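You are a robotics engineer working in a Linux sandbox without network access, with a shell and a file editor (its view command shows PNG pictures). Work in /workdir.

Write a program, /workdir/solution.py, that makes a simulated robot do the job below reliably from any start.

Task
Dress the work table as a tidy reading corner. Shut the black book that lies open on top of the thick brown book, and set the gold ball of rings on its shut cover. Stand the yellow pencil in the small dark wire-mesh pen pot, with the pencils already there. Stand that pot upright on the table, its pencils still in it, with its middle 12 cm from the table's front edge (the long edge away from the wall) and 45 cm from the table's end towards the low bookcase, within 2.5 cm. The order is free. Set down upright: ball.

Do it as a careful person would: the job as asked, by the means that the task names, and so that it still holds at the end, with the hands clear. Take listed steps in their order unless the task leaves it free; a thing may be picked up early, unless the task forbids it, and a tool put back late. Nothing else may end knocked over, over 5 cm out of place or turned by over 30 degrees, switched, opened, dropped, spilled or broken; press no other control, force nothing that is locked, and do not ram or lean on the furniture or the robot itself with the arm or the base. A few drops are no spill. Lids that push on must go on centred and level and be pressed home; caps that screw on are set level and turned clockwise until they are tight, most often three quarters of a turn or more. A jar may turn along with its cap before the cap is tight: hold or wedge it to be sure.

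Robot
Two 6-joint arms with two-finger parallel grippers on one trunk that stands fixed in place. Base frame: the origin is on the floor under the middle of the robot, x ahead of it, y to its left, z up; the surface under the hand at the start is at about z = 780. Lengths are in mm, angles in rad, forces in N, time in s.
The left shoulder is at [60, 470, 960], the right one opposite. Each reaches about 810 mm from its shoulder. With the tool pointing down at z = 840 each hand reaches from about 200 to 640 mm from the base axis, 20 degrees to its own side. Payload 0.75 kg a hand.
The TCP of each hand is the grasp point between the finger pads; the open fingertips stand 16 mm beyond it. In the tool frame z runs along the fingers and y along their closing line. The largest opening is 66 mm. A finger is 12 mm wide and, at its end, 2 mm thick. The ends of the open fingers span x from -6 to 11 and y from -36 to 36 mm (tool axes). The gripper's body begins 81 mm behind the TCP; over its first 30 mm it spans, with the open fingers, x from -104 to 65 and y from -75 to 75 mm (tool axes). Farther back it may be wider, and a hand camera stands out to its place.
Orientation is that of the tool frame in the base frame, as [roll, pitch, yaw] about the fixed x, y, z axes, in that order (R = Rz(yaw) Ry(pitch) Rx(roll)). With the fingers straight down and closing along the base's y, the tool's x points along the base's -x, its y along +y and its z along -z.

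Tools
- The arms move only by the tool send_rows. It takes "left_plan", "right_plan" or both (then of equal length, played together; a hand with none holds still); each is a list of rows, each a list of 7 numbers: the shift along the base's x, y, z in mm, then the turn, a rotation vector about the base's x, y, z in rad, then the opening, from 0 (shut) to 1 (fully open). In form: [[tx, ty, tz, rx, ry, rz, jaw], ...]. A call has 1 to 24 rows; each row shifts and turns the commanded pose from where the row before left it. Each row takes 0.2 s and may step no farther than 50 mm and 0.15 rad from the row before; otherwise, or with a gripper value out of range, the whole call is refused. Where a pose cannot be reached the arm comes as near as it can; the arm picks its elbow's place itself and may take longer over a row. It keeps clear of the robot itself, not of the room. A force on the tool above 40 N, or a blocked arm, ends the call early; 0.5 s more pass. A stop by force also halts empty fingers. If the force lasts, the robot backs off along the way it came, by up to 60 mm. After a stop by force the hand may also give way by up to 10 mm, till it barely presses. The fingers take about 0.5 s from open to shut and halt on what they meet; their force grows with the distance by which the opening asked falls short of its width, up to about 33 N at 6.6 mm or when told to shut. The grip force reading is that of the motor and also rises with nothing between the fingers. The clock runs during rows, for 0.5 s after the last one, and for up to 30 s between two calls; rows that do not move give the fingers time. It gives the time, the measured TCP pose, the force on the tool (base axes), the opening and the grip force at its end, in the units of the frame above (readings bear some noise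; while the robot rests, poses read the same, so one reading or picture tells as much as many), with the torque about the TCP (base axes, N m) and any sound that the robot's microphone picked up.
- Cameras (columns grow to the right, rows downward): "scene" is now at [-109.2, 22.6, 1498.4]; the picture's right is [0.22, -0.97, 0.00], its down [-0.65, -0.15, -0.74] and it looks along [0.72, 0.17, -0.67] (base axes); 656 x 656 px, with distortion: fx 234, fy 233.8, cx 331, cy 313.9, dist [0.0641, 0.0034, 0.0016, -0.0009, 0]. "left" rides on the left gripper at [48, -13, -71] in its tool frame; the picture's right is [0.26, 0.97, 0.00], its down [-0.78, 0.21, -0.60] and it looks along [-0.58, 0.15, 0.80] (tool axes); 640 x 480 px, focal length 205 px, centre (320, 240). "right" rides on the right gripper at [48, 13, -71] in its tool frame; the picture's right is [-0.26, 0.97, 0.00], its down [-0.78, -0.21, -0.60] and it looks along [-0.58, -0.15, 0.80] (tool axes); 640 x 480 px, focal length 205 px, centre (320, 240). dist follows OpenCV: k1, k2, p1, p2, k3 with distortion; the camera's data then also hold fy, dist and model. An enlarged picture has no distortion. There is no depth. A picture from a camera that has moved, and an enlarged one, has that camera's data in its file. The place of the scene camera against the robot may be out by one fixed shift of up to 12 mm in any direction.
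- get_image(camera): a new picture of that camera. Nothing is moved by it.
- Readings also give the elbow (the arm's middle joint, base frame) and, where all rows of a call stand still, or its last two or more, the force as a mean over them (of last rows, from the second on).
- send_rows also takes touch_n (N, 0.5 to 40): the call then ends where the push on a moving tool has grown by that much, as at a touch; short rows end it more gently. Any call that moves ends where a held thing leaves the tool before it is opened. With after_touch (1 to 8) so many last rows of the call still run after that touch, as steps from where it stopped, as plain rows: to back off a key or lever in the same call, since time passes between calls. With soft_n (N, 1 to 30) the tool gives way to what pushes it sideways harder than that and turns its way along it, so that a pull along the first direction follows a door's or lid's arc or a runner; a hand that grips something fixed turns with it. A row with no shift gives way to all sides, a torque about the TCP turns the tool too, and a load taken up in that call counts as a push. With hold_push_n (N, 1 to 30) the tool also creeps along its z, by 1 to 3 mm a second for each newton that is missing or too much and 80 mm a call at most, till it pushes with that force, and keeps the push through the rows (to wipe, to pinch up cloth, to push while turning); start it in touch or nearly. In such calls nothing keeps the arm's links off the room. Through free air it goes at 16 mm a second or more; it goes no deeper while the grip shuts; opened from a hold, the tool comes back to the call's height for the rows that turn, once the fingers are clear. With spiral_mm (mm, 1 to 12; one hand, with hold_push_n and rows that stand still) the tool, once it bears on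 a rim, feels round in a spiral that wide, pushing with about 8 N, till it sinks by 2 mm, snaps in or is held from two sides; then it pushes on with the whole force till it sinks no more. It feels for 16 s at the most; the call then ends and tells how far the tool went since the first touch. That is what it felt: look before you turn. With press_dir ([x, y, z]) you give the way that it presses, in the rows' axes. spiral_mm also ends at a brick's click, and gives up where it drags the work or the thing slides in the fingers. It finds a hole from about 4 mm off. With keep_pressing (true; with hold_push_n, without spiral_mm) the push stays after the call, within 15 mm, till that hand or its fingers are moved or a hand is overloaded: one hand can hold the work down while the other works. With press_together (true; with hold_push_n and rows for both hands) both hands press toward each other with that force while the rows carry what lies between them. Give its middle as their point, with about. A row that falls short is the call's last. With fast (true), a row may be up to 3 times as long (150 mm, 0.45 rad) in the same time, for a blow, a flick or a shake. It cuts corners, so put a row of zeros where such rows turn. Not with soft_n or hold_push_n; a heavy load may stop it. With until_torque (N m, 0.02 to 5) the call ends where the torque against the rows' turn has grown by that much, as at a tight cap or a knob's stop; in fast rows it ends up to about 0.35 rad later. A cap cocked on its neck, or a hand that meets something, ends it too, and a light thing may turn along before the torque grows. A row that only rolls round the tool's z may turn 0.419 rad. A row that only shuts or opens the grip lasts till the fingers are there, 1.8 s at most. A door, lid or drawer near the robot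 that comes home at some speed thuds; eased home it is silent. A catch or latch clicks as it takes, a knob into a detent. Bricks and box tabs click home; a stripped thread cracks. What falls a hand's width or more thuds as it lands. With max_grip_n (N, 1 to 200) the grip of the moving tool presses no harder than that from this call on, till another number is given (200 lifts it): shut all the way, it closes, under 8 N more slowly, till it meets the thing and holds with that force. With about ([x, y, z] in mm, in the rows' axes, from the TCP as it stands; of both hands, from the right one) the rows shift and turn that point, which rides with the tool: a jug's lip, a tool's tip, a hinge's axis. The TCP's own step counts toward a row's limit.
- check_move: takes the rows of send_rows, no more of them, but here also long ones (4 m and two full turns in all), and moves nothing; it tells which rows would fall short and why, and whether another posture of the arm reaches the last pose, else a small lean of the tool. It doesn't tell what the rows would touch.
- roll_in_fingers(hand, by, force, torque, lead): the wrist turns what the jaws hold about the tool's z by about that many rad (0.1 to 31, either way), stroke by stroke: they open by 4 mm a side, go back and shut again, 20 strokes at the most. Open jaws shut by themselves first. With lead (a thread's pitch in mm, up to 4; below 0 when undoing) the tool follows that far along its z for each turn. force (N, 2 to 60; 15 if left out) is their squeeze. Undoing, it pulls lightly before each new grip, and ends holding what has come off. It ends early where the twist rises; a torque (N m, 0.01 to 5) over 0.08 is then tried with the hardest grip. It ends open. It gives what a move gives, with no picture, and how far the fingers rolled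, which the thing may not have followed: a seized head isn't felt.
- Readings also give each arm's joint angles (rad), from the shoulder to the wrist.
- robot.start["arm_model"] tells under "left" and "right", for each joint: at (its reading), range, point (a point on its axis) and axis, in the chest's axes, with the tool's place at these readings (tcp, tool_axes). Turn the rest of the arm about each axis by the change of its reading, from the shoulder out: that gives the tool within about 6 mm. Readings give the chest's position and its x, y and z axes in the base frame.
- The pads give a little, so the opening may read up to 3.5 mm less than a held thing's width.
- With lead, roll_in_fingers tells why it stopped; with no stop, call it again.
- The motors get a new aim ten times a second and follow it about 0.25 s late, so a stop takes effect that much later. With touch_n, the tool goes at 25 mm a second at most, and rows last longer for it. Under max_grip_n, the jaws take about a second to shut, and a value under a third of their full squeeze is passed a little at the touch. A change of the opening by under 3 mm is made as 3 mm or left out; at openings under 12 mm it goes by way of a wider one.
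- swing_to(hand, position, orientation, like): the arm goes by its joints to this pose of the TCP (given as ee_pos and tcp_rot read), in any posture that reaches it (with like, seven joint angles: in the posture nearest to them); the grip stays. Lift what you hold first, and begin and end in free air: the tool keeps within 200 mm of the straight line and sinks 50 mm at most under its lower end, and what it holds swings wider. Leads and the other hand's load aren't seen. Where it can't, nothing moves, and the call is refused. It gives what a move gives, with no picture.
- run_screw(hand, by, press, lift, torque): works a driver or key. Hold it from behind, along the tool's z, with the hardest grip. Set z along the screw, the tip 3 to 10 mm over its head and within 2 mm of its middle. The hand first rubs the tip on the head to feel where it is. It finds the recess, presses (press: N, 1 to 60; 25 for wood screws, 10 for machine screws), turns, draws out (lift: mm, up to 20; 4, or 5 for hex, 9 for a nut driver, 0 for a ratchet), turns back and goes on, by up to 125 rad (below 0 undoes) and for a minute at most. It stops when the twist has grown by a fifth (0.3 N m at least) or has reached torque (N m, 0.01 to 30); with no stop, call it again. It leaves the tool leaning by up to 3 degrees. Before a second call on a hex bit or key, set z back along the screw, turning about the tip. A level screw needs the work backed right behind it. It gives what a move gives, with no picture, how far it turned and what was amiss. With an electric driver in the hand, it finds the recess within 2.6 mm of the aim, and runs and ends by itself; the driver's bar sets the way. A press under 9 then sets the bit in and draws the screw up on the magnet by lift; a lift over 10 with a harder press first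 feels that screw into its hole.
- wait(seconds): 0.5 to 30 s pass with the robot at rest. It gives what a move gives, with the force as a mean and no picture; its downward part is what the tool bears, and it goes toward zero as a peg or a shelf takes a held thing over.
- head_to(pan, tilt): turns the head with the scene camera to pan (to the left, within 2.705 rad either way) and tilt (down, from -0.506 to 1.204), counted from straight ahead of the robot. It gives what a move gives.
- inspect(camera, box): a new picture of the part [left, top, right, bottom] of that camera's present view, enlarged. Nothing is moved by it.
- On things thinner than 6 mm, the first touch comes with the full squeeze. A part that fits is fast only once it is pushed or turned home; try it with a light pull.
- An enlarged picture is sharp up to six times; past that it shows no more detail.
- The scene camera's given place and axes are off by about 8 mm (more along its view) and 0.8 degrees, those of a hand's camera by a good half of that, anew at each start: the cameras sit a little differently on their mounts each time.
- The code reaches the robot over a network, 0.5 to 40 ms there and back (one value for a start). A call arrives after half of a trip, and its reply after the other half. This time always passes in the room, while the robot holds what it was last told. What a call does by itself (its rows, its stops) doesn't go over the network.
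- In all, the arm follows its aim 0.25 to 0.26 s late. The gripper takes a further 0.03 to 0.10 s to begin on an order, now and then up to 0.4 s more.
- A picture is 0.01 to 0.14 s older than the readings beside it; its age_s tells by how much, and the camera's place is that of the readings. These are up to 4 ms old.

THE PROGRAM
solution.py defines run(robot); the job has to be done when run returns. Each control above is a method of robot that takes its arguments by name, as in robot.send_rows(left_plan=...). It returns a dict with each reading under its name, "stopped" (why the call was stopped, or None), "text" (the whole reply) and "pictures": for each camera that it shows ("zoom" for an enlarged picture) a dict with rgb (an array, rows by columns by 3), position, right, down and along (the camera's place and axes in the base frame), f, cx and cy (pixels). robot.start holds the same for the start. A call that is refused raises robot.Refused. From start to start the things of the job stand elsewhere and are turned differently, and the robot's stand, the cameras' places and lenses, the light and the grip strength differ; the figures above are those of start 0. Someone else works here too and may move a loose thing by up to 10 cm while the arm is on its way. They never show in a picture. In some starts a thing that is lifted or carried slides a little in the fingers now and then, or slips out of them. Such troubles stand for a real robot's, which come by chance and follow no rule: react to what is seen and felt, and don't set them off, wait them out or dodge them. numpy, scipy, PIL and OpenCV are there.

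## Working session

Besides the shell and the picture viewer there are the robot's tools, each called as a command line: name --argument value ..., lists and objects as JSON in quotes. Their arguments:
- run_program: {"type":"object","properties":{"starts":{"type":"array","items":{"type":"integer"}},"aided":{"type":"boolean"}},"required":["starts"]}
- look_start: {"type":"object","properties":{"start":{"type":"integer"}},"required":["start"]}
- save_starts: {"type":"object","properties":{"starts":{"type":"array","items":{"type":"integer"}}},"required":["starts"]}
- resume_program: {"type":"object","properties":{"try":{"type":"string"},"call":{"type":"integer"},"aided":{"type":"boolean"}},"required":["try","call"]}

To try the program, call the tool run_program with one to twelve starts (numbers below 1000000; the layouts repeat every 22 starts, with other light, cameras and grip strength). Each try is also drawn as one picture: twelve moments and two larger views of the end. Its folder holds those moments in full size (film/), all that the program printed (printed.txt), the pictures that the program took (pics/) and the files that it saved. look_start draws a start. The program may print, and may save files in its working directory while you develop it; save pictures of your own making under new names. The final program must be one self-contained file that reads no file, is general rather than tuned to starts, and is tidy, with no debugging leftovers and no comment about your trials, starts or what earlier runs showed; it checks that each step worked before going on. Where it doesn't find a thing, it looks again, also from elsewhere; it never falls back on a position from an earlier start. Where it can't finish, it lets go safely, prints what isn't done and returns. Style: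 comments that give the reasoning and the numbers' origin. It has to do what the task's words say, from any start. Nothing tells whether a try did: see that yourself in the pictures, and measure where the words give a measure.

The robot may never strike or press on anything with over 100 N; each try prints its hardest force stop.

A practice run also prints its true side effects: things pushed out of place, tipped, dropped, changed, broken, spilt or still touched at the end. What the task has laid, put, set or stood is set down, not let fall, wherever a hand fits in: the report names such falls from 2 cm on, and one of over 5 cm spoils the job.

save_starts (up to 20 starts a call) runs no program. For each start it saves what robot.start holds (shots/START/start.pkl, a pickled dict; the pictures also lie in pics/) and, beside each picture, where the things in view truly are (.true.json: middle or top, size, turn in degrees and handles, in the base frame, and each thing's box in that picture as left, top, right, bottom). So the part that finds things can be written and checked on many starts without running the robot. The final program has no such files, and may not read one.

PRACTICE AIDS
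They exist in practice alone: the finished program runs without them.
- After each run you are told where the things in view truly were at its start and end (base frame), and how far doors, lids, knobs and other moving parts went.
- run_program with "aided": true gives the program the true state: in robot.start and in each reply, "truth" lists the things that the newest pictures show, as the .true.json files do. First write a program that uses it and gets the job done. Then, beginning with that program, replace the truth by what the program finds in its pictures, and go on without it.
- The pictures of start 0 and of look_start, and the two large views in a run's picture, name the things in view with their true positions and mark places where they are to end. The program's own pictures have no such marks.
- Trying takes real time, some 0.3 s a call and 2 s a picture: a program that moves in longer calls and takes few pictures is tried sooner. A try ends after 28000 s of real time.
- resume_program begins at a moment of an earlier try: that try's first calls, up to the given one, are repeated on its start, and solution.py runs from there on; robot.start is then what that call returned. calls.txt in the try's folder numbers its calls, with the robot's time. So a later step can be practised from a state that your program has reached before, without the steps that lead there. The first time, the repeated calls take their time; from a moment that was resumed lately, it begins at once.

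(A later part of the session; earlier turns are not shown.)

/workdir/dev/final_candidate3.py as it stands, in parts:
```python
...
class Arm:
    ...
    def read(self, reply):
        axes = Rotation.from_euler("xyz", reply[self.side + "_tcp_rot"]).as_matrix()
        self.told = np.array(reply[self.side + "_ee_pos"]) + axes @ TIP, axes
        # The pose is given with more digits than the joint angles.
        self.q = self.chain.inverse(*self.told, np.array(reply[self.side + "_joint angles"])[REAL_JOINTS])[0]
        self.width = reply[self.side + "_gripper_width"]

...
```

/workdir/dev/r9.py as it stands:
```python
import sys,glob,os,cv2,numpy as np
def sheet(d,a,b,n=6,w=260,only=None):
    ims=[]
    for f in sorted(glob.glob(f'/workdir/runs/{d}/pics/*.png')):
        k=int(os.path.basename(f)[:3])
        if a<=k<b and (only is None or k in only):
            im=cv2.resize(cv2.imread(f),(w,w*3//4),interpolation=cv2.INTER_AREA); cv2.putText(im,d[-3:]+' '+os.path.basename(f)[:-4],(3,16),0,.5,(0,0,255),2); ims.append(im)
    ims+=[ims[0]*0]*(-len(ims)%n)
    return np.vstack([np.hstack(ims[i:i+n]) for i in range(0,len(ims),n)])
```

run_program --starts '[218,219,220,221,222,223]' --aided false

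```text
start 218: the program ran to its end; ended at 329 s after 218 calls; force stops 0; side effects: none; picture: runs/033_start218/film.png
truly, at the start (base frame, mm): pencil middle [548.0, 180.0, 784.0], turned -90.0 degrees; pen pot middle [530.0, 50.0, 829.0], turned -90.0 degrees; cover of marsh and meadowsweet middle [353.0, -152.0, 867.0], turned to 156.3 degrees (shut 0.0, open 185.0); ring ball ornament middle [317.0, -206.0, 829.0], turned 17.0 degrees; book middle [479.0, -151.0, 825.0], turned -90.0 degrees; work table top top [616.0, -100.0, 780.0], turned -90.0 degrees; inner swivel ring middle [317.0, -206.0, 829.0], turned to -0.0 degrees (shut 0.0, open 360.0); middle swivel ring middle [317.0, -206.0, 829.0], turned to -0.0 degrees (shut 0.0, open 360.0); outer swivel ring middle [317.0, -206.0, 829.0], turned to -0.0 degrees (shut 0.0, open 360.0); pages of marsh and meadowsweet middle [477.0, -151.0, 833.0], turned to -0.0 degrees (shut 0.0, open 180.0); cover of the far side of the moor middle [474.0, -150.0, 819.0], turned to -0.0 degrees (shut 0.0, open 185.0); pencil middle [520.0, 34.0, 857.0], turned -91.0 degrees; pages of the far side of the moor middle [468.0, -150.0, 809.0], turned to -0.0 degrees (shut 0.0, open 180.0); pencil middle [533.0, 33.0, 856.0], turned -99.0 degrees; book middle [470.0, -150.0, 790.0], turned -90.0 degrees; loan card middle [530.0, -360.0, 781.0], turned -96.0 degrees
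truly, at the end (base frame, mm): pencil middle [306.0, 137.0, 856.0], turned 86.0 degrees; pen pot middle [320.0, 151.0, 829.0], turned -92.0 degrees; cover of marsh and meadowsweet middle [482.0, -151.0, 837.0], turned to -0.0 degrees (shut 0.0, open 185.0); ring ball ornament middle [478.0, -149.0, 887.0], turned 40.0 degrees; book middle [479.0, -151.0, 825.0], turned -91.0 degrees; work table top top [616.0, -100.0, 780.0], turned -90.0 degrees; spray bottle trigger middle [543.0, -759.0, 1005.0], turned to -0.0 degrees (shut 0.0, open 20.0); spray bottle middle [530.0, -725.0, 915.0], turned 110.0 degrees; sponge middle [520.0, -575.0, 796.0]; rubber stamp middle [605.0, -465.0, 819.0], turned -78.0 degrees; loan card middle [530.0, -360.0, 781.0], turned -96.0 degrees; pencil middle [314.0, 136.0, 856.0], turned -95.0 degrees; pencil middle [324.0, 134.0, 856.0], turned -99.0 degrees
truly, parts that move: cover of marsh and meadowsweet turns from 0 (shut) to 185 (open) degrees: 156.3 at the start, -0 to 156.3 on the way, -0 at the end; inner swivel ring turns from 0 (shut) to 360 (open) degrees: -0 at the start, -0 to -0 on the way, -0 at the end; middle swivel ring turns from 0 (shut) to 360 (open) degrees: -0 at the start, -0 to -0 on the way, -0 at the end; outer swivel ring turns from 0 (shut) to 360 (open) degrees: -0 at the start, -0 to -0 on the way, -0 at the end; pages of marsh and meadowsweet turns from 0 (shut) to 180 (open) degrees: -0 at the start, -0 to -0 on the way, -0 at the end; cover of the far side of the moor turns from 0 (shut) to 185 (open) degrees: -0 at the start, -0 to -0 on the way, -0 at the end; pages of the far side of the moor turns from 0 (shut) to 180 (open) degrees: -0 at the start, -0 to -0 on the way, -0 at the end; lamp shade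 turns from 0 (shut) to 55 (open) degrees: -0 at the start, -0 to -0 on the way, -0 at the end
The reading corner is dressed.

start 219: the program ran to its end; ended at 338 s after 219 calls; force stops 0; side effects: none; picture: runs/033_start219/film.png
truly, at the start (base frame, mm): pencil middle [548.0, 180.0, 784.0], turned -90.0 degrees; pen pot middle [530.0, 50.0, 829.0], turned -90.0 degrees; cover of marsh and meadowsweet middle [347.0, -151.0, 848.0], turned to 173.5 degrees (shut 0.0, open 185.0); ring ball ornament middle [243.0, -282.0, 829.0], turned 68.0 degrees; book middle [480.0, -151.0, 825.0], turned -90.0 degrees; work table top top [616.0, -100.0, 780.0], turned -90.0 degrees; outer swivel ring middle [243.0, -282.0, 829.0], turned to -0.0 degrees (shut 0.0, open 360.0); middle swivel ring middle [243.0, -282.0, 829.0], turned to -0.0 degrees (shut 0.0, open 360.0); inner swivel ring middle [243.0, -282.0, 829.0], turned to -0.0 degrees (shut 0.0, open 360.0); pencil middle [520.0, 34.0, 857.0], turned -91.0 degrees; pages of marsh and meadowsweet middle [478.0, -151.0, 833.0], turned to -0.0 degrees (shut 0.0, open 180.0); pencil middle [533.0, 33.0, 856.0], turned -99.0 degrees; cover of the far side of the moor middle [474.0, -150.0, 819.0], turned to -0.0 degrees (shut 0.0, open 185.0); pages of the far side of the moor middle [468.0, -150.0, 809.0], turned to -0.0 degrees (shut 0.0, open 180.0); book middle [470.0, -150.0, 790.0], turned -90.0 degrees
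truly, at the end (base frame, mm): pencil middle [310.0, 132.0, 857.0], turned 90.0 degrees; pen pot middle [324.0, 147.0, 829.0], turned -91.0 degrees; cover of marsh and meadowsweet middle [484.0, -144.0, 837.0], turned to -0.0 degrees (shut 0.0, open 185.0); ring ball ornament middle [481.0, -144.0, 887.0], turned 69.0 degrees; book middle [480.0, -144.0, 825.0], turned -92.0 degrees; work table top top [616.0, -100.0, 780.0], turned -90.0 degrees; spray bottle trigger middle [543.0, -759.0, 1005.0], turned to -0.0 degrees (shut 0.0, open 20.0); sponge middle [520.0, -575.0, 796.0]; spray bottle middle [530.0, -725.0, 915.0], turned 110.0 degrees; loan card middle [530.0, -360.0, 781.0], turned -96.0 degrees; rubber stamp middle [605.0, -465.0, 819.0], turned -78.0 degrees; pencil middle [317.0, 131.0, 856.0], turned -90.0 degrees; pencil middle [329.0, 130.0, 856.0], turned -96.0 degrees; embosser lever middle [715.0, -465.0, 916.0], turned to -0.0 degrees (shut 0.0, open 34.0)
truly, parts that move: cover of marsh and meadowsweet turns from 0 (shut) to 185 (open) degrees: 173.5 at the start, -0 to 173.5 on the way, -0 at the end; outer swivel ring turns from 0 (shut) to 360 (open) degrees: -0 at the start, -0 to -0 on the way, -0 at the end; middle swivel ring turns from 0 (shut) to 360 (open) degrees: -0 at the start, -0 to -0 on the way, -0 at the end; inner swivel ring turns from 0 (shut) to 360 (open) degrees: -0 at the start, -0 to -0 on the way, -0 at the end; pages of marsh and meadowsweet turns from 0 (shut) to 180 (open) degrees: -0 at the start, -0 to -0 on the way, -0 at the end; cover of the far side of the moor turns from 0 (shut) to 185 (open) degrees: -0 at the start, -0 to -0 on the way, -0 at the end; pages of the far side of the moor turns from 0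 (shut) to 180 (open) degrees: -0 at the start, -0 to -0 on the way, -0 at the end; spray bottle trigger turns from 0 (shut) to 20 (open) degrees: -0 at the start, -0 to -0 on the way, -0 at the end
The reading corner is dressed.

start 220: the program ran to its end; ended at 319 s after 213 calls; force stops 0; side effects: none; picture: runs/033_start220/film.png
truly, at the start (base frame, mm): pencil middle [575.0, 253.0, 784.0], turned -160.0 degrees; pen pot middle [580.0, 100.0, 829.0], turned -90.0 degrees; cover of marsh and meadowsweet middle [399.0, -102.0, 859.0], turned to 163.7 degrees (shut 0.0, open 185.0); ring ball ornament middle [319.0, -166.0, 828.0], turned -158.0 degrees; book middle [529.0, -101.0, 825.0], turned -90.0 degrees; work table top top [666.0, -50.0, 780.0], turned -90.0 degrees; inner swivel ring middle [319.0, -166.0, 828.0], turned to -0.0 degrees (shut 0.0, open 360.0); outer swivel ring middle [319.0, -166.0, 828.0], turned to -0.0 degrees (shut 0.0, open 360.0); middle swivel ring middle [319.0, -166.0, 828.0], turned to -0.0 degrees (shut 0.0, open 360.0); pages of marsh and meadowsweet middle [527.0, -101.0, 833.0], turned to -0.0 degrees (shut 0.0, open 180.0); cover of the far side of the moor middle [524.0, -100.0, 819.0], turned to -0.0 degrees (shut 0.0, open 185.0); pages of the far side of the moor middle [518.0, -100.0, 809.0], turned to -0.0 degrees (shut 0.0, open 180.0); pencil middle [570.0, 84.0, 857.0], turned -91.0 degrees; pencil middle [583.0, 83.0, 856.0], turned -99.0 degrees
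truly, at the end (base frame, mm): pencil middle [348.0, 196.0, 870.0], turned -132.0 degrees; pen pot middle [371.0, 197.0, 829.0], turned -91.0 degrees; cover of marsh and meadowsweet middle [535.0, -96.0, 837.0], turned to -0.0 degrees (shut 0.0, open 185.0); ring ball ornament middle [533.0, -96.0, 887.0], turned -158.0 degrees; book middle [531.0, -96.0, 825.0], turned -91.0 degrees; work table top top [666.0, -50.0, 780.0], turned -90.0 degrees; spray bottle trigger middle [592.0, -710.0, 1005.0], turned to -0.0 degrees (shut 0.0, open 20.0); spray bottle middle [580.0, -675.0, 915.0], turned 110.0 degrees; pencil middle [360.0, 181.0, 857.0], turned -94.0 degrees; sponge middle [570.0, -525.0, 796.0]; pencil middle [373.0, 180.0, 856.0], turned -102.0 degrees
truly, parts that move: cover of marsh and meadowsweet turns from 0 (shut) to 185 (open) degrees: 163.7 at the start, -0 to 163.7 on the way, -0 at the end; inner swivel ring turns from 0 (shut) to 360 (open) degrees: -0 at the start, -0 to -0 on the way, -0 at the end; outer swivel ring turns from 0 (shut) to 360 (open) degrees: -0 at the start, -0 to -0 on the way, -0 at the end; middle swivel ring turns from 0 (shut) to 360 (open) degrees: -0 at the start, -0 to -0 on the way, -0 at the end; pages of marsh and meadowsweet turns from 0 (shut) to 180 (open) degrees: -0 at the start, -0 to -0 on the way, -0 at the end; cover of the far side of the moor turns from 0 (shut) to 185 (open) degrees: -0 at the start, -0 to -0 on the way, -0 at the end; pages of the far side of the moor turns from 0 (shut) to 180 (open) degrees: -0 at the start, -0 to -0 on the way, -0 at the end; spray bottle trigger turns from 0 (shut) to 20 (open) degrees: -0 at the start, -0 to -0 on the way, -0 at the end
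The reading corner is dressed.

start 221: the program ran to its end; ended at 370 s after 245 calls; force stops 0; side effects: none; picture: runs/033_start221/film.png
truly, at the start (base frame, mm): pencil middle [548.0, 180.0, 784.0], turned -90.0 degrees; pen pot middle [530.0, 50.0, 829.0], turned -90.0 degrees; cover of marsh and meadowsweet middle [351.0, -151.0, 864.0], turned to 158.9 degrees (shut 0.0, open 185.0); ring ball ornament middle [306.0, -109.0, 828.0], turned -1.0 degrees; book middle [479.0, -151.0, 825.0], turned -90.0 degrees; work table top top [616.0, -100.0, 780.0], turned -90.0 degrees; inner swivel ring middle [306.0, -109.0, 828.0], turned to -0.0 degrees (shut 0.0, open 360.0); middle swivel ring middle [306.0, -109.0, 828.0], turned to -0.0 degrees (shut 0.0, open 360.0); outer swivel ring middle [306.0, -109.0, 828.0], turned to -0.0 degrees (shut 0.0, open 360.0); pages of marsh and meadowsweet middle [477.0, -151.0, 833.0], turned to -0.0 degrees (shut 0.0, open 180.0); cover of the far side of the moor middle [474.0, -150.0, 819.0], turned to -0.0 degrees (shut 0.0, open 185.0); pages of the far side of the moor middle [468.0, -150.0, 809.0], turned to -0.0 degrees (shut 0.0, open 180.0); book middle [470.0, -150.0, 790.0], turned -90.0 degrees; pencil middle [520.0, 34.0, 857.0], turned -91.0 degrees; pencil middle [533.0, 33.0, 856.0], turned -99.0 degrees; loan card middle [530.0, -360.0, 781.0], turned -96.0 degrees
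truly, at the end (base frame, mm): pencil middle [311.0, 129.0, 861.0], turned 109.0 degrees; pen pot middle [329.0, 149.0, 829.0], turned -93.0 degrees; cover of marsh and meadowsweet middle [486.0, -145.0, 837.0], turned to -0.0 degrees (shut 0.0, open 185.0); ring ball ornament middle [479.0, -144.0, 887.0], turned 0.0 degrees; book middle [482.0, -145.0, 825.0], turned -91.0 degrees; work table top top [616.0, -100.0, 780.0], turned -90.0 degrees; sponge middle [520.0, -575.0, 796.0]; spray bottle middle [530.0, -725.0, 915.0], turned 110.0 degrees; loan card middle [530.0, -360.0, 781.0], turned -96.0 degrees; rubber stamp middle [605.0, -465.0, 819.0], turned -78.0 degrees; embosser lever middle [715.0, -465.0, 916.0], turned to -0.0 degrees (shut 0.0, open 34.0); inner swivel ring middle [479.0, -144.0, 887.0], turned to -0.0 degrees (shut 0.0, open 360.0); middle swivel ring middle [479.0, -144.0, 887.0], turned to -0.0 degrees (shut 0.0, open 360.0); outer swivel ring middle [479.0, -144.0, 887.0], turned to 0.0 degrees (shut 0.0, open 360.0)
truly, parts that move: cover of marsh and meadowsweet turns from 0 (shut) to 185 (open) degrees: 158.9 at the start, -0 to 158.9 on the way, -0 at the end; inner swivel ring turns from 0 (shut) to 360 (open) degrees: -0 at the start, -0 to -0 on the way, -0 at the end; middle swivel ring turns from 0 (shut) to 360 (open) degrees: -0 at the start, -0 to -0 on the way, -0 at the end; outer swivel ring turns from 0 (shut) to 360 (open) degrees: -0 at the start, -0 to -0 on the way, 0 at the end; pages of marsh and meadowsweet turns from 0 (shut) to 180 (open) degrees: -0 at the start, -0 to -0 on the way, -0 at the end; cover of the far side of the moor turns from 0 (shut) to 185 (open) degrees: -0 at the start, -0 to -0 on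 the way, -0 at the end; pages of the far side of the moor turns from 0 (shut) to 180 (open) degrees: -0 at the start, -0 to -0 on the way, -0 at the end; lamp shade turns from 0 (shut) to 55 (open) degrees: -0 at the start, -0 to -0 on the way, -0 at the end
Trying to stand the yellow pencil in the pot: the left arm was stopped: stopped in row 8 (left hand): the held thing left the tool; the commanded pose is now the measured one.
The reading corner is dressed.

start 222: the program ran to its end; ended at 340 s after 218 calls; force stops 0; side effects: none; picture: runs/033_start222/film.png
truly, at the start (base frame, mm): pencil middle [538.0, 144.0, 784.0], turned -43.0 degrees; pen pot middle [530.0, 0.0, 829.0], turned -90.0 degrees; cover of marsh and meadowsweet middle [346.0, -201.0, 841.0], turned to 179.0 degrees (shut 0.0, open 185.0); ring ball ornament middle [274.0, -204.0, 810.0], turned 98.0 degrees; book middle [479.0, -201.0, 825.0], turned -90.0 degrees; work table top top [616.0, -150.0, 780.0], turned -90.0 degrees; inner swivel ring middle [274.0, -204.0, 810.0], turned to -10.3 degrees (shut 0.0, open 360.0); middle swivel ring middle [274.0, -204.0, 810.0], turned to 28.2 degrees (shut 0.0, open 360.0); outer swivel ring middle [274.0, -204.0, 810.0], turned to 64.8 degrees (shut 0.0, open 360.0); pages of marsh and meadowsweet middle [477.0, -201.0, 833.0], turned to -0.0 degrees (shut 0.0, open 180.0); cover of the far side of the moor middle [474.0, -200.0, 819.0], turned to -0.0 degrees (shut 0.0, open 185.0); pages of the far side of the moor middle [468.0, -200.0, 809.0], turned to -0.0 degrees (shut 0.0, open 180.0); book middle [470.0, -200.0, 790.0], turned -90.0 degrees; pencil middle [520.0, -16.0, 857.0], turned -91.0 degrees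; pencil middle [533.0, -17.0, 856.0], turned -99.0 degrees; loan card middle [530.0, -410.0, 781.0], turned -96.0 degrees
truly, at the end (base frame, mm): pencil middle [337.0, 114.0, 856.0], turned -87.0 degrees; pen pot middle [325.0, 98.0, 829.0], turned -88.0 degrees; cover of marsh and meadowsweet middle [483.0, -199.0, 837.0], turned to -0.0 degrees (shut 0.0, open 185.0); ring ball ornament middle [478.0, -196.0, 887.0], turned 79.0 degrees; book middle [480.0, -199.0, 825.0], turned -91.0 degrees; work table top top [616.0, -150.0, 780.0], turned -90.0 degrees; sponge middle [520.0, -625.0, 796.0]; loan card middle [530.0, -410.0, 781.0], turned -96.0 degrees; outer swivel ring middle [478.0, -196.0, 887.0], turned to 72.7 degrees (shut 0.0, open 360.0); inner swivel ring middle [478.0, -196.0, 887.0], turned to -12.4 degrees (shut 0.0, open 360.0); middle swivel ring middle [478.0, -196.0, 887.0], turned to 34.4 degrees (shut 0.0, open 360.0); spray bottle middle [530.0, -775.0, 915.0], turned 110.0 degrees; rubber stamp middle [605.0, -515.0, 819.0], turned -78.0 degrees; pages of marsh and meadowsweet middle [478.0, -199.0, 833.0], turned to -0.0 degrees (shut 0.0, open 180.0)
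truly, parts that move: cover of marsh and meadowsweet turns from 0 (shut) to 185 (open) degrees: 179 at the start, -0 to 179 on the way, -0 at the end; inner swivel ring turns from 0 (shut) to 360 (open) degrees: -10.3 at the start, -12.4 to -10.3 on the way, -12.4 at the end; middle swivel ring turns from 0 (shut) to 360 (open) degrees: 28.2 at the start, 28.2 to 34.4 on the way, 34.4 at the end; outer swivel ring turns from 0 (shut) to 360 (open) degrees: 64.8 at the start, 64.8 to 72.7 on the way, 72.7 at the end; pages of marsh and meadowsweet turns from 0 (shut) to 180 (open) degrees: -0 at the start, -0 to -0 on the way, -0 at the end; cover of the far side of the moor turns from 0 (shut) to 185 (open) degrees: -0 at the start, -0 to -0 on the way, -0 at the end; pages of the far side of the moor turns from 0 (shut) to 180 (open) degrees: -0 at the start, -0 to -0 on the way, -0 at the end; lamp shade turns from 0 (shut) to 55 (open) degrees: -0 at the start, -0 to -0 on the way, -0 at the end
The reading corner is dressed.

start 223: the program ran to its end; ended at 337 s after 218 calls; force stops 0; side effects: none; picture: runs/033_start223/film.png
truly, at the start (base frame, mm): pencil middle [565.0, 171.0, 784.0], turned 30.0 degrees; pen pot middle [530.0, 50.0, 829.0], turned -90.0 degrees; cover of marsh and meadowsweet middle [611.0, -151.0, 834.0], turned to 185.0 degrees (shut 0.0, open 185.0); ring ball ornament middle [316.0, -203.0, 828.0], turned -52.0 degrees; book middle [478.0, -146.0, 825.0], turned 88.0 degrees; outer swivel ring middle [316.0, -203.0, 828.0], turned to -0.0 degrees (shut 0.0, open 360.0); middle swivel ring middle [316.0, -203.0, 828.0], turned to -0.0 degrees (shut 0.0, open 360.0); inner swivel ring middle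 [316.0, -203.0, 828.0], turned to -0.0 degrees (shut 0.0, open 360.0); pages of marsh and meadowsweet middle [480.0, -146.0, 833.0], turned to -0.0 degrees (shut 0.0, open 180.0); cover of the far side of the moor middle [474.0, -150.0, 819.0], turned to -0.0 degrees (shut 0.0, open 185.0); pages of the far side of the moor middle [468.0, -150.0, 809.0], turned to -0.0 degrees (shut 0.0, open 180.0); book middle [470.0, -150.0, 790.0], turned -90.0 degrees; pencil middle [520.0, 34.0, 857.0], turned -91.0 degrees; pencil middle [533.0, 33.0, 856.0], turned -99.0 degrees; loan card middle [530.0, -360.0, 781.0], turned -96.0 degrees
truly, at the end (base frame, mm): pencil middle [330.0, 163.0, 856.0], turned -77.0 degrees; pen pot middle [322.0, 145.0, 829.0], turned -88.0 degrees; cover of marsh and meadowsweet middle [474.0, -143.0, 837.0], turned to -0.0 degrees (shut 0.0, open 185.0); ring ball ornament middle [478.0, -142.0, 887.0], turned -120.0 degrees; book middle [478.0, -143.0, 825.0], turned 89.0 degrees; work table top top [616.0, -100.0, 780.0], turned -90.0 degrees; spray bottle trigger middle [543.0, -759.0, 1005.0], turned to -0.0 degrees (shut 0.0, open 20.0); spray bottle middle [530.0, -725.0, 915.0], turned 110.0 degrees; sponge middle [520.0, -575.0, 796.0]; rubber stamp middle [605.0, -465.0, 819.0], turned -78.0 degrees; loan card middle [530.0, -360.0, 781.0], turned -96.0 degrees; pencil middle [312.0, 129.0, 857.0], turned -90.0 degrees; pencil middle [324.0, 129.0, 856.0], turned -97.0 degrees
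truly, parts that move: cover of marsh and meadowsweet turns from 0 (shut) to 185 (open) degrees: 185 at the start, -0 to 185 on the way, -0 at the end; outer swivel ring turns from 0 (shut) to 360 (open) degrees: -0 at the start, -0 to -0 on the way, -0 at the end; middle swivel ring turns from 0 (shut) to 360 (open) degrees: -0 at the start, -0 to -0 on the way, -0 at the end; inner swivel ring turns from 0 (shut) to 360 (open) degrees: -0 at the start, -0 to -0 on the way, 0 at the end; pages of marsh and meadowsweet turns from 0 (shut) to 180 (open) degrees: -0 at the start, -0 to -0 on the way, -0 at the end; cover of the far side of the moor turns from 0 (shut) to 185 (open) degrees: -0 at the start, -0 to -0 on the way, -0 at the end; pages of the far side of the moor turns from 0 (shut) to 180 (open) degrees: -0 at the start, -0 to -0 on the way, -0 at the end; embosser lever turns from 0 (shut) to 34 (open) degrees: -0 at the start, -0 to -0 on the way, -0 at the end
The reading corner is dressed.
```

run_program --starts '[225,232,239,227,230,235]' --aided false

```text
start 225: the program ran to its end; ended at 340 s after 217 calls; force stops 0; side effects: none; picture: runs/034_start225/film.png
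truly, at the start (base frame, mm): pencil middle [537.0, 259.0, 786.0], turned 55.0 degrees; pen pot middle [530.0, 100.0, 829.0], turned -90.0 degrees; cover of marsh and meadowsweet middle [348.0, -101.0, 852.0], turned to 169.5 degrees (shut 0.0, open 185.0); ring ball ornament middle [277.0, -237.0, 829.0], turned 129.0 degrees; book middle [479.0, -101.0, 825.0], turned -90.0 degrees; work table top top [616.0, -50.0, 780.0], turned -90.0 degrees; outer swivel ring middle [277.0, -237.0, 829.0], turned to 0.4 degrees (shut 0.0, open 360.0); middle swivel ring middle [277.0, -237.0, 829.0], turned to 0.0 degrees (shut 0.0, open 360.0); inner swivel ring middle [277.0, -237.0, 829.0], turned to 0.4 degrees (shut 0.0, open 360.0); pages of marsh and meadowsweet middle [477.0, -101.0, 833.0], turned to -0.0 degrees (shut 0.0, open 180.0); pencil middle [520.0, 84.0, 857.0], turned -91.0 degrees; cover of the far side of the moor middle [474.0, -100.0, 819.0], turned to -0.0 degrees (shut 0.0, open 185.0); pages of the far side of the moor middle [468.0, -100.0, 809.0], turned to -0.0 degrees (shut 0.0, open 180.0); pencil middle [533.0, 83.0, 856.0], turned -99.0 degrees; book middle [470.0, -100.0, 790.0], turned -90.0 degrees; loan card middle [530.0, -310.0, 781.0], turned -96.0 degrees
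truly, at the end (base frame, mm): pencil middle [307.0, 214.0, 858.0], turned 89.0 degrees; pen pot middle [322.0, 198.0, 829.0], turned -85.0 degrees; cover of marsh and meadowsweet middle [483.0, -94.0, 837.0], turned to -0.0 degrees (shut 0.0, open 185.0); ring ball ornament middle [479.0, -95.0, 887.0], turned 128.0 degrees; book middle [480.0, -94.0, 825.0], turned -92.0 degrees; work table top top [616.0, -50.0, 780.0], turned -90.0 degrees; spray bottle trigger middle [542.0, -710.0, 1005.0], turned to -0.0 degrees (shut 0.0, open 20.0); spray bottle middle [530.0, -675.0, 915.0], turned 110.0 degrees; sponge middle [520.0, -525.0, 796.0]; pencil middle [313.0, 182.0, 856.0], turned -93.0 degrees; pencil middle [324.0, 181.0, 856.0], turned -98.0 degrees; rubber stamp middle [605.0, -415.0, 819.0], turned -78.0 degrees; loan card middle [530.0, -310.0, 781.0], turned -96.0 degrees
truly, parts that move: cover of marsh and meadowsweet turns from 0 (shut) to 185 (open) degrees: 169.5 at the start, -0 to 169.5 on the way, -0 at the end; outer swivel ring turns from 0 (shut) to 360 (open) degrees: 0.4 at the start, 0.4 to 0.4 on the way, 0.4 at the end; middle swivel ring turns from 0 (shut) to 360 (open) degrees: 0 at the start, 0 to 0 on the way, -0 at the end; inner swivel ring turns from 0 (shut) to 360 (open) degrees: 0.4 at the start, 0.4 to 0.4 on the way, 0.4 at the end; pages of marsh and meadowsweet turns from 0 (shut) to 180 (open) degrees: -0 at the start, -0 to -0 on the way, -0 at the end; cover of the far side of the moor turns from 0 (shut) to 185 (open) degrees: -0 at the start, -0 to -0 on the way, -0 at the end; pages of the far side of the moor turns from 0 (shut) to 180 (open) degrees: -0 at the start, -0 to -0 on the way, -0 at the end; spray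 bottle trigger turns from 0 (shut) to 20 (open) degrees: -0 at the start, -0 to -0 on the way, -0 at the end
The reading corner is dressed.

start 232: the program ran to its end; ended at 409 s after 268 calls; force stops 1, the hardest at 40 N; side effects: none; picture: runs/034_start232/film.png
truly, at the start (base frame, mm): pencil middle [548.0, 130.0, 784.0], turned -90.0 degrees; pen pot middle [530.0, 0.0, 829.0], turned -90.0 degrees; cover of marsh and meadowsweet middle [346.0, -199.0, 834.0], turned to 185.0 degrees (shut 0.0, open 185.0); ring ball ornament middle [317.0, -394.0, 829.0], turned -48.0 degrees; book middle [479.0, -200.0, 825.0], turned -91.0 degrees; work table top top [616.0, -150.0, 780.0], turned -90.0 degrees; pencil middle [520.0, -16.0, 857.0], turned -91.0 degrees; pencil middle [533.0, -17.0, 856.0], turned -99.0 degrees; pages of marsh and meadowsweet middle [477.0, -200.0, 833.0], turned to -0.0 degrees (shut 0.0, open 180.0); cover of the far side of the moor middle [474.0, -200.0, 819.0], turned to -0.0 degrees (shut 0.0, open 185.0); inner swivel ring middle [317.0, -394.0, 829.0], turned to -0.0 degrees (shut 0.0, open 360.0); middle swivel ring middle [317.0, -394.0, 829.0], turned to 0.0 degrees (shut 0.0, open 360.0); outer swivel ring middle [317.0, -394.0, 829.0], turned to -0.0 degrees (shut 0.0, open 360.0); pages of the far side of the moor middle [468.0, -200.0, 809.0], turned to -0.0 degrees (shut 0.0, open 180.0); book middle [470.0, -200.0, 790.0], turned -90.0 degrees
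truly, at the end (base frame, mm): pencil middle [315.0, 78.0, 856.0], turned 40.0 degrees; pen pot middle [319.0, 97.0, 829.0], turned -84.0 degrees; cover of marsh and meadowsweet middle [490.0, -210.0, 837.0], turned to -0.0 degrees (shut 0.0, open 185.0); ring ball ornament middle [484.0, -207.0, 887.0], turned -124.0 degrees; book middle [487.0, -210.0, 825.0], turned -88.0 degrees; work table top top [616.0, -150.0, 780.0], turned -90.0 degrees; sponge middle [520.0, -625.0, 796.0]; loan card middle [530.0, -410.0, 781.0], turned -96.0 degrees; inner swivel ring middle [484.0, -207.0, 887.0], turned to -0.0 degrees (shut 0.0, open 360.0); middle swivel ring middle [484.0, -207.0, 887.0], turned to 0.0 degrees (shut 0.0, open 360.0); outer swivel ring middle [484.0, -207.0, 887.0], turned to -0.0 degrees (shut 0.0, open 360.0); spray bottle middle [530.0, -775.0, 915.0], turned 110.0 degrees; rubber stamp middle [605.0, -515.0, 819.0], turned -78.0 degrees
truly, parts that move: cover of marsh and meadowsweet turns from 0 (shut) to 185 (open) degrees: 185 at the start, -0 to 185 on the way, -0 at the end; pages of marsh and meadowsweet turns from 0 (shut) to 180 (open) degrees: -0 at the start, -0 to -0 on the way, -0 at the end; cover of the far side of the moor turns from 0 (shut) to 185 (open) degrees: -0 at the start, -0 to -0 on the way, -0 at the end; inner swivel ring turns from 0 (shut) to 360 (open) degrees: -0 at the start, -0 to -0 on the way, -0 at the end; middle swivel ring turns from 0 (shut) to 360 (open) degrees: 0 at the start, 0 to 0 on the way, 0 at the end; outer swivel ring turns from 0 (shut) to 360 (open) degrees: -0 at the start, -0 to -0 on the way, -0 at the end; pages of the far side of the moor turns from 0 (shut) to 180 (open) degrees: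 -0 at the start, -0 to -0 on the way, -0 at the end; pages of the orchard diary turns from 0 (shut) to 180 (open) degrees: -0 at the start, -0 to -0 on the way, -0 at the end
Trying to stand the pot in its place: the left arm was stopped: stopped in row 6 (left hand): the force on the tool passed its limit at 40 N (the readings are from after the stop); the commanded pose is now the measured one.
The reading corner is dressed.

start 239: the program ran to its end; ended at 399 s after 264 calls; force stops 0; side effects: none; picture: runs/034_start239/film.png
truly, at the start (base frame, mm): pencil middle [605.0, 223.0, 784.0], turned 22.0 degrees; pen pot middle [580.0, 100.0, 829.0], turned -90.0 degrees; cover of marsh and meadowsweet middle [397.0, -100.0, 834.0], turned to 185.0 degrees (shut 0.0, open 185.0); ring ball ornament middle [355.0, -290.0, 813.0], turned -54.0 degrees; book middle [530.0, -100.0, 825.0], turned -90.0 degrees; work table top top [666.0, -50.0, 780.0], turned -90.0 degrees; inner swivel ring middle [355.0, -290.0, 813.0], turned to -2.6 degrees (shut 0.0, open 360.0); middle swivel ring middle [355.0, -290.0, 813.0], turned to -56.2 degrees (shut 0.0, open 360.0); outer swivel ring middle [355.0, -290.0, 813.0], turned to -24.5 degrees (shut 0.0, open 360.0); pages of marsh and meadowsweet middle [528.0, -100.0, 833.0], turned to -0.0 degrees (shut 0.0, open 180.0); cover of the far side of the moor middle [524.0, -100.0, 819.0], turned to -0.0 degrees (shut 0.0, open 185.0); pages of the far side of the moor middle [518.0, -100.0, 809.0], turned to -0.0 degrees (shut 0.0, open 180.0); pencil middle [570.0, 84.0, 857.0], turned -91.0 degrees; loan card middle [580.0, -310.0, 781.0], turned -96.0 degrees; pencil middle [583.0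, 83.0, 856.0], turned -99.0 degrees
truly, at the end (base frame, mm): pencil middle [364.0, 175.0, 857.0], turned 114.0 degrees; pen pot middle [371.0, 195.0, 829.0], turned -70.0 degrees; cover of marsh and meadowsweet middle [538.0, -114.0, 837.0], turned to -0.0 degrees (shut 0.0, open 185.0); ring ball ornament middle [532.0, -115.0, 887.0], turned -145.0 degrees; book middle [535.0, -114.0, 825.0], turned -89.0 degrees; work table top top [666.0, -50.0, 780.0], turned -90.0 degrees; spray bottle trigger middle [593.0, -709.0, 1005.0], turned to -0.0 degrees (shut 0.0, open 20.0); spray bottle middle [580.0, -675.0, 915.0], turned 110.0 degrees; sponge middle [570.0, -525.0, 796.0]; pencil middle [381.0, 182.0, 856.0], turned -71.0 degrees; pencil middle [372.0, 178.0, 856.0], turned -68.0 degrees
truly, parts that move: cover of marsh and meadowsweet turns from 0 (shut) to 185 (open) degrees: 185 at the start, -0 to 185 on the way, -0 at the end; inner swivel ring turns from 0 (shut) to 360 (open) degrees: -2.6 at the start, -2.6 to -2.6 on the way, -2.6 at the end; middle swivel ring turns from 0 (shut) to 360 (open) degrees: -56.2 at the start, -59.8 to -56.2 on the way, -59.8 at the end; outer swivel ring turns from 0 (shut) to 360 (open) degrees: -24.5 at the start, -28.1 to -24.5 on the way, -28.1 at the end; pages of marsh and meadowsweet turns from 0 (shut) to 180 (open) degrees: -0 at the start, -0 to -0 on the way, -0 at the end; cover of the far side of the moor turns from 0 (shut) to 185 (open) degrees: -0 at the start, -0 to -0 on the way, -0 at the end; pages of the far side of the moor turns from 0 (shut) to 180 (open) degrees: -0 at the start, -0 to -0 on the way, -0 at the end; spray bottle trigger turns from 0 (shut) to 20 (open) degrees: -0 at the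 start, -0 to -0 on the way, -0 at the end
The reading corner is dressed.

start 227: the program ran to its end; ended at 359 s after 241 calls; force stops 0; side effects: none; picture: runs/034_start227/film.png
truly, at the start (base frame, mm): pencil middle [529.0, 148.0, 784.0], turned 177.0 degrees; pen pot middle [530.0, 0.0, 829.0], turned -90.0 degrees; cover of marsh and meadowsweet middle [350.0, -201.0, 861.0], turned to 162.1 degrees (shut 0.0, open 185.0); ring ball ornament middle [288.0, -299.0, 828.0], turned 32.0 degrees; book middle [479.0, -201.0, 825.0], turned -90.0 degrees; work table top top [616.0, -150.0, 780.0], turned -90.0 degrees; inner swivel ring middle [288.0, -299.0, 828.0], turned to -0.0 degrees (shut 0.0, open 360.0); outer swivel ring middle [288.0, -299.0, 828.0], turned to -0.0 degrees (shut 0.0, open 360.0); middle swivel ring middle [288.0, -299.0, 828.0], turned to -0.0 degrees (shut 0.0, open 360.0); pages of marsh and meadowsweet middle [477.0, -201.0, 833.0], turned to -0.0 degrees (shut 0.0, open 180.0); cover of the far side of the moor middle [474.0, -200.0, 819.0], turned to -0.0 degrees (shut 0.0, open 185.0); pages of the far side of the moor middle [468.0, -200.0, 809.0], turned to -0.0 degrees (shut 0.0, open 180.0); book middle [470.0, -200.0, 790.0], turned -90.0 degrees; pencil middle [520.0, -16.0, 857.0], turned -91.0 degrees; pencil middle [533.0, -17.0, 856.0], turned -99.0 degrees; loan card middle [530.0, -410.0, 781.0], turned -96.0 degrees
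truly, at the end (base frame, mm): pencil middle [322.0, 113.0, 857.0], turned 79.0 degrees; pen pot middle [328.0, 95.0, 829.0], turned -85.0 degrees; cover of marsh and meadowsweet middle [487.0, -194.0, 837.0], turned to -0.0 degrees (shut 0.0, open 185.0); ring ball ornament middle [481.0, -195.0, 887.0], turned 32.0 degrees; book middle [483.0, -194.0, 825.0], turned -91.0 degrees; work table top top [616.0, -150.0, 780.0], turned -90.0 degrees; sponge middle [520.0, -625.0, 796.0]; loan card middle [530.0, -410.0, 781.0], turned -96.0 degrees; inner swivel ring middle [481.0, -195.0, 887.0], turned to -0.0 degrees (shut 0.0, open 360.0); outer swivel ring middle [481.0, -195.0, 887.0], turned to -0.0 degrees (shut 0.0, open 360.0); middle swivel ring middle [481.0, -195.0, 887.0], turned to -0.0 degrees (shut 0.0, open 360.0); spray bottle middle [530.0, -775.0, 915.0], turned 110.0 degrees
truly, parts that move: cover of marsh and meadowsweet turns from 0 (shut) to 185 (open) degrees: 162.1 at the start, -0 to 162.1 on the way, -0 at the end; inner swivel ring turns from 0 (shut) to 360 (open) degrees: -0 at the start, -0 to -0 on the way, -0 at the end; outer swivel ring turns from 0 (shut) to 360 (open) degrees: -0 at the start, -0 to -0 on the way, -0 at the end; middle swivel ring turns from 0 (shut) to 360 (open) degrees: -0 at the start, -0 to -0 on the way, -0 at the end; pages of marsh and meadowsweet turns from 0 (shut) to 180 (open) degrees: -0 at the start, -0 to -0 on the way, -0 at the end; cover of the far side of the moor turns from 0 (shut) to 185 (open) degrees: -0 at the start, -0 to -0 on the way, -0 at the end; pages of the far side of the moor turns from 0 (shut) to 180 (open) degrees: -0 at the start, -0 to -0 on the way, -0 at the end; lamp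 shade turns from 0 (shut) to 55 (open) degrees: -0 at the start, -0 to -0 on the way, -0 at the end
Trying to stand the yellow pencil in the pot: the pencil is no longer where it was.
The reading corner is dressed.

start 230: the program ran to its end; ended at 329 s after 209 calls; force stops 0; side effects: none; picture: runs/034_start230/film.png
truly, at the start (base frame, mm): pencil middle [528.0, 190.0, 784.0], turned -160.0 degrees; pen pot middle [530.0, 50.0, 829.0], turned -90.0 degrees; cover of marsh and meadowsweet middle [347.0, -151.0, 834.0], turned to 185.0 degrees (shut 0.0, open 185.0); ring ball ornament middle [292.0, -332.0, 828.0], turned -54.0 degrees; book middle [479.0, -151.0, 825.0], turned -90.0 degrees; work table top top [616.0, -100.0, 780.0], turned -90.0 degrees; pencil middle [520.0, 34.0, 857.0], turned -91.0 degrees; pencil middle [533.0, 33.0, 856.0], turned -99.0 degrees; outer swivel ring middle [292.0, -332.0, 828.0], turned to -0.0 degrees (shut 0.0, open 360.0); middle swivel ring middle [292.0, -332.0, 828.0], turned to -0.0 degrees (shut 0.0, open 360.0); inner swivel ring middle [292.0, -332.0, 828.0], turned to -0.0 degrees (shut 0.0, open 360.0); pages of marsh and meadowsweet middle [477.0, -151.0, 833.0], turned to -0.0 degrees (shut 0.0, open 180.0); cover of the far side of the moor middle [474.0, -150.0, 819.0], turned to -0.0 degrees (shut 0.0, open 185.0); pages of the far side of the moor middle [468.0, -150.0, 809.0], turned to -0.0 degrees (shut 0.0, open 180.0); book middle [470.0, -150.0, 790.0], turned -90.0 degrees
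truly, at the end (base frame, mm): pencil middle [311.0, 168.0, 858.0], turned 76.0 degrees; pen pot middle [321.0, 149.0, 829.0], turned -88.0 degrees; cover of marsh and meadowsweet middle [489.0, -163.0, 837.0], turned to -0.0 degrees (shut 0.0, open 185.0); ring ball ornament middle [484.0, -160.0, 887.0], turned -122.0 degrees; book middle [486.0, -163.0, 825.0], turned -88.0 degrees; work table top top [616.0, -100.0, 780.0], turned -90.0 degrees; spray bottle trigger middle [543.0, -759.0, 1005.0], turned to -0.0 degrees (shut 0.0, open 20.0); sponge middle [520.0, -575.0, 796.0]; spray bottle middle [530.0, -725.0, 915.0], turned 110.0 degrees; loan card middle [530.0, -360.0, 781.0], turned -96.0 degrees; rubber stamp middle [605.0, -465.0, 819.0], turned -78.0 degrees; outer swivel ring middle [484.0, -160.0, 887.0], turned to 0.0 degrees (shut 0.0, open 360.0); middle swivel ring middle [484.0, -160.0, 887.0], turned to 0.0 degrees (shut 0.0, open 360.0); inner swivel ring middle [484.0, -160.0, 887.0], turned to 0.0 degrees (shut 0.0, open 360.0); embosser lever middle [715.0, -465.0, 916.0], turned to -0.0 degrees (shut 0.0, open 34.0)
truly, parts that move: cover of marsh and meadowsweet turns from 0 (shut) to 185 (open) degrees: 185 at the start, -0 to 185 on the way, -0 at the end; outer swivel ring turns from 0 (shut) to 360 (open) degrees: -0 at the start, -0 to -0 on the way, 0 at the end; middle swivel ring turns from 0 (shut) to 360 (open) degrees: -0 at the start, -0 to -0 on the way, 0 at the end; inner swivel ring turns from 0 (shut) to 360 (open) degrees: -0 at the start, -0 to -0 on the way, 0 at the end; pages of marsh and meadowsweet turns from 0 (shut) to 180 (open) degrees: -0 at the start, -0 to -0 on the way, -0 at the end; cover of the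 far side of the moor turns from 0 (shut) to 185 (open) degrees: -0 at the start, -0 to -0 on the way, -0 at the end; pages of the far side of the moor turns from 0 (shut) to 180 (open) degrees: -0 at the start, -0 to -0 on the way, -0 at the end; embosser lever turns from 0 (shut) to 34 (open) degrees: -0 at the start, -0 to -0 on the way, -0 at the end
The reading corner is dressed.

start 235: the program ran to its end; ended at 383 s after 260 calls; force stops 1, the hardest at 40 N; side effects: none; picture: runs/034_start235/film.png
truly, at the start (base frame, mm): pencil middle [540.0, 188.0, 784.0], turned 180.0 degrees; pen pot middle [530.0, 50.0, 829.0], turned -90.0 degrees; cover of marsh and meadowsweet middle [350.0, -151.0, 859.0], turned to 163.2 degrees (shut 0.0, open 185.0); ring ball ornament middle [280.0, -246.0, 828.0], turned 68.0 degrees; book middle [479.0, -151.0, 825.0], turned -90.0 degrees; work table top top [616.0, -100.0, 780.0], turned -90.0 degrees; middle swivel ring middle [280.0, -246.0, 828.0], turned to -0.0 degrees (shut 0.0, open 360.0); outer swivel ring middle [280.0, -246.0, 828.0], turned to -0.0 degrees (shut 0.0, open 360.0); inner swivel ring middle [280.0, -246.0, 828.0], turned to -0.0 degrees (shut 0.0, open 360.0); pages of marsh and meadowsweet middle [477.0, -151.0, 833.0], turned to -0.0 degrees (shut 0.0, open 180.0); cover of the far side of the moor middle [474.0, -150.0, 819.0], turned to -0.0 degrees (shut 0.0, open 185.0); pages of the far side of the moor middle [468.0, -150.0, 809.0], turned to -0.0 degrees (shut 0.0, open 180.0); book middle [470.0, -150.0, 790.0], turned -90.0 degrees; pencil middle [520.0, 34.0, 857.0], turned -91.0 degrees; loan card middle [530.0, -360.0, 781.0], turned -96.0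 degrees; pencil middle [533.0, 33.0, 856.0], turned -99.0 degrees
truly, at the end (base frame, mm): pencil middle [314.0, 151.0, 870.0], turned -71.0 degrees; pen pot middle [328.0, 145.0, 829.0], turned -83.0 degrees; cover of marsh and meadowsweet middle [485.0, -146.0, 837.0], turned to -0.0 degrees (shut 0.0, open 185.0); ring ball ornament middle [482.0, -146.0, 887.0], turned 69.0 degrees; book middle [482.0, -146.0, 825.0], turned -91.0 degrees; work table top top [616.0, -100.0, 780.0], turned -90.0 degrees; spray bottle trigger middle [543.0, -759.0, 1005.0], turned to -0.0 degrees (shut 0.0, open 20.0); spray bottle middle [530.0, -725.0, 915.0], turned 110.0 degrees; sponge middle [520.0, -575.0, 796.0]; rubber stamp middle [605.0, -465.0, 819.0], turned -78.0 degrees; loan card middle [530.0, -360.0, 781.0], turned -96.0 degrees; pencil middle [333.0, 133.0, 858.0], turned -87.0 degrees; pencil middle [330.0, 126.0, 857.0], turned -114.0 degrees; embosser lever middle [715.0, -465.0, 916.0], turned to -0.0 degrees (shut 0.0, open 34.0)
truly, parts that move: cover of marsh and meadowsweet turns from 0 (shut) to 185 (open) degrees: 163.2 at the start, -0 to 163.2 on the way, -0 at the end; middle swivel ring turns from 0 (shut) to 360 (open) degrees: -0 at the start, -0 to -0 on the way, -0 at the end; outer swivel ring turns from 0 (shut) to 360 (open) degrees: -0 at the start, -0 to -0 on the way, -0 at the end; inner swivel ring turns from 0 (shut) to 360 (open) degrees: -0 at the start, -0 to -0 on the way, -0 at the end; pages of marsh and meadowsweet turns from 0 (shut) to 180 (open) degrees: -0 at the start, -0 to -0 on the way, -0 at the end; cover of the far side of the moor turns from 0 (shut) to 185 (open) degrees: -0 at the start, -0 to -0 on the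 way, -0 at the end; pages of the far side of the moor turns from 0 (shut) to 180 (open) degrees: -0 at the start, -0 to -0 on the way, -0 at the end; pages of mending old books turns from 0 (shut) to 180 (open) degrees: -0 at the start, -0 to -0 on the way, -0 at the end
Trying to stand the pot in its place: the left arm was stopped: stopped in row 6 (left hand): the force on the tool passed its limit at 40 N (the readings are from after the stop); the commanded pose is now the measured one.
The reading corner is dressed.
```

```bash
cd /workdir && python - <<'E'
exec(open('/workdir/dev/r9.py').read())
cv2.imwrite('/workdir/pics/b.png',sheet('033_start221',134,222,w=240))
E
cat runs/033_start221/printed.txt
```

```text
Trying to stand the yellow pencil in the pot: the left arm was stopped: stopped in row 8 (left hand): the held thing left the tool; the commanded pose is now the measured one.
The reading corner is dressed.
```

View /workdir/pics/b.png

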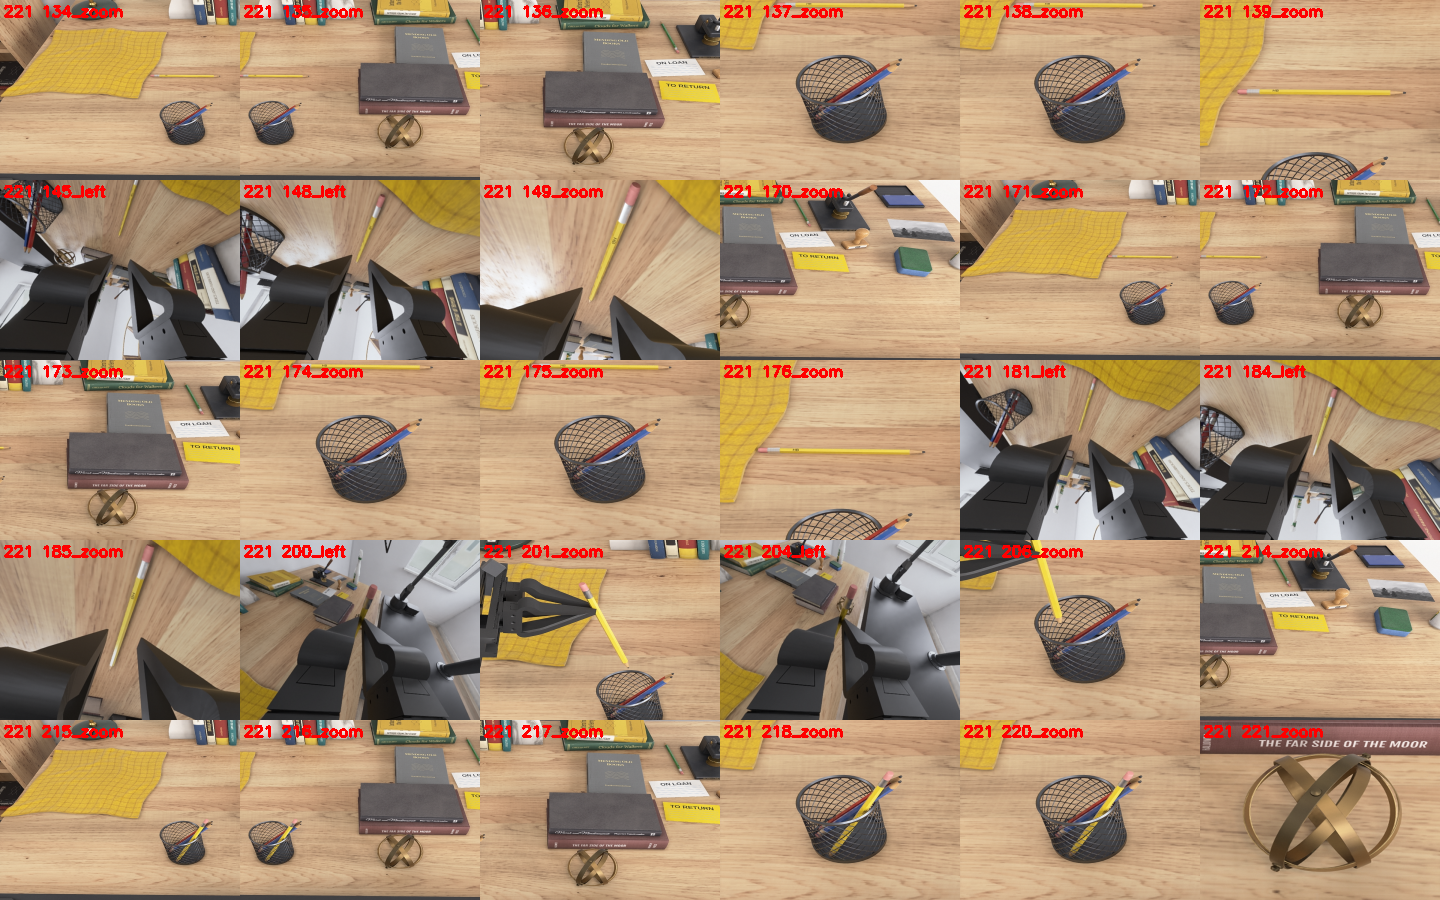

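```bash
cd /workdir && python - <<'E'
exec(open('/workdir/dev/r9.py').read())
cv2.imwrite('/workdir/pics/b.png',np.vstack([sheet('034_start232',54,122,w=250),sheet('034_start235',54,122,w=250)]))
E
for s in 232 235; do sed -n '54,90p' runs/034_start$s/calls.txt | cut -c1-110 | tr '\n' ';'; echo; ls runs/034_start$s/film | tr '\n' ' '; done
```

```text
54 70.2 s send_rows;55 70.2 s get_image;56 72.7 s send_rows;57 73.6 s send_rows;58 73.6 s get_image;59 74.7 s inspect;60 76.2 s send_rows;61 77.7 s send_rows;62 77.7 s inspect;63 79.1 s send_rows;64 81.0 s send_rows;65 81.9 s send_rows;66 82.7 s send_rows;67 87.7 s send_rows;68 88.6 s send_rows;69 88.6 s get_image;70 91.8 s send_rows;71 92.5 s send_rows;72 93.2 s send_rows;73 94.0 s send_rows;74 95.9 s send_rows;75 97.5 s send_rows;76 98.4 s send_rows;77 103.7 s send_rows;78 108.8 s send_rows;79 110.6 s send_rows;80 112.5 s send_rows;81 113.4 s send_rows;82 115.1 s send_rows;83 117.2 s send_rows;84 119.1 s send_rows;85 124.4 s send_rows;86 124.4 s inspect;87 124.4 s inspect;88 124.5 s inspect;89 125.6 s inspect;90 127.3 s inspect;
00_0s.png 01_19s.png 02_42s.png 03_61s.png 04_88s.png 05_111s.png 06_144s.png 07_181s.png 08_225s.png 09_267s.png 10_329s.png 11_409s.png 54 68.0 s get_image;55 70.3 s send_rows;56 71.3 s send_rows;57 71.3 s get_image;58 72.4 s inspect;59 73.9 s send_rows;60 75.5 s send_rows;61 75.5 s inspect;62 76.9 s send_rows;63 79.0 s send_rows;64 79.8 s send_rows;65 80.5 s send_rows;66 85.5 s send_rows;67 86.4 s send_rows;68 86.4 s get_image;69 89.9 s send_rows;70 90.6 s send_rows;71 91.3 s send_rows;72 92.1 s send_rows;73 94.2 s send_rows;74 95.1 s send_rows;75 100.4 s send_rows;76 104.2 s send_rows;77 105.9 s send_rows;78 107.6 s send_rows;79 108.5 s send_rows;80 109.9 s send_rows;81 111.8 s send_rows;82 113.8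 s send_rows;83 118.3 s send_rows;84 118.3 s inspect;85 118.3 s inspect;86 118.4 s inspect;87 119.5 s inspect;88 121.3 s inspect;89 121.6 s inspect;90 122.6 s inspect;
00_0s.png 01_23s.png 02_40s.png 03_67s.png 04_85s.png 05_112s.png 06_137s.png 07_178s.png 08_210s.png 09_266s.png 10_324s.png 11_383s.png 
```

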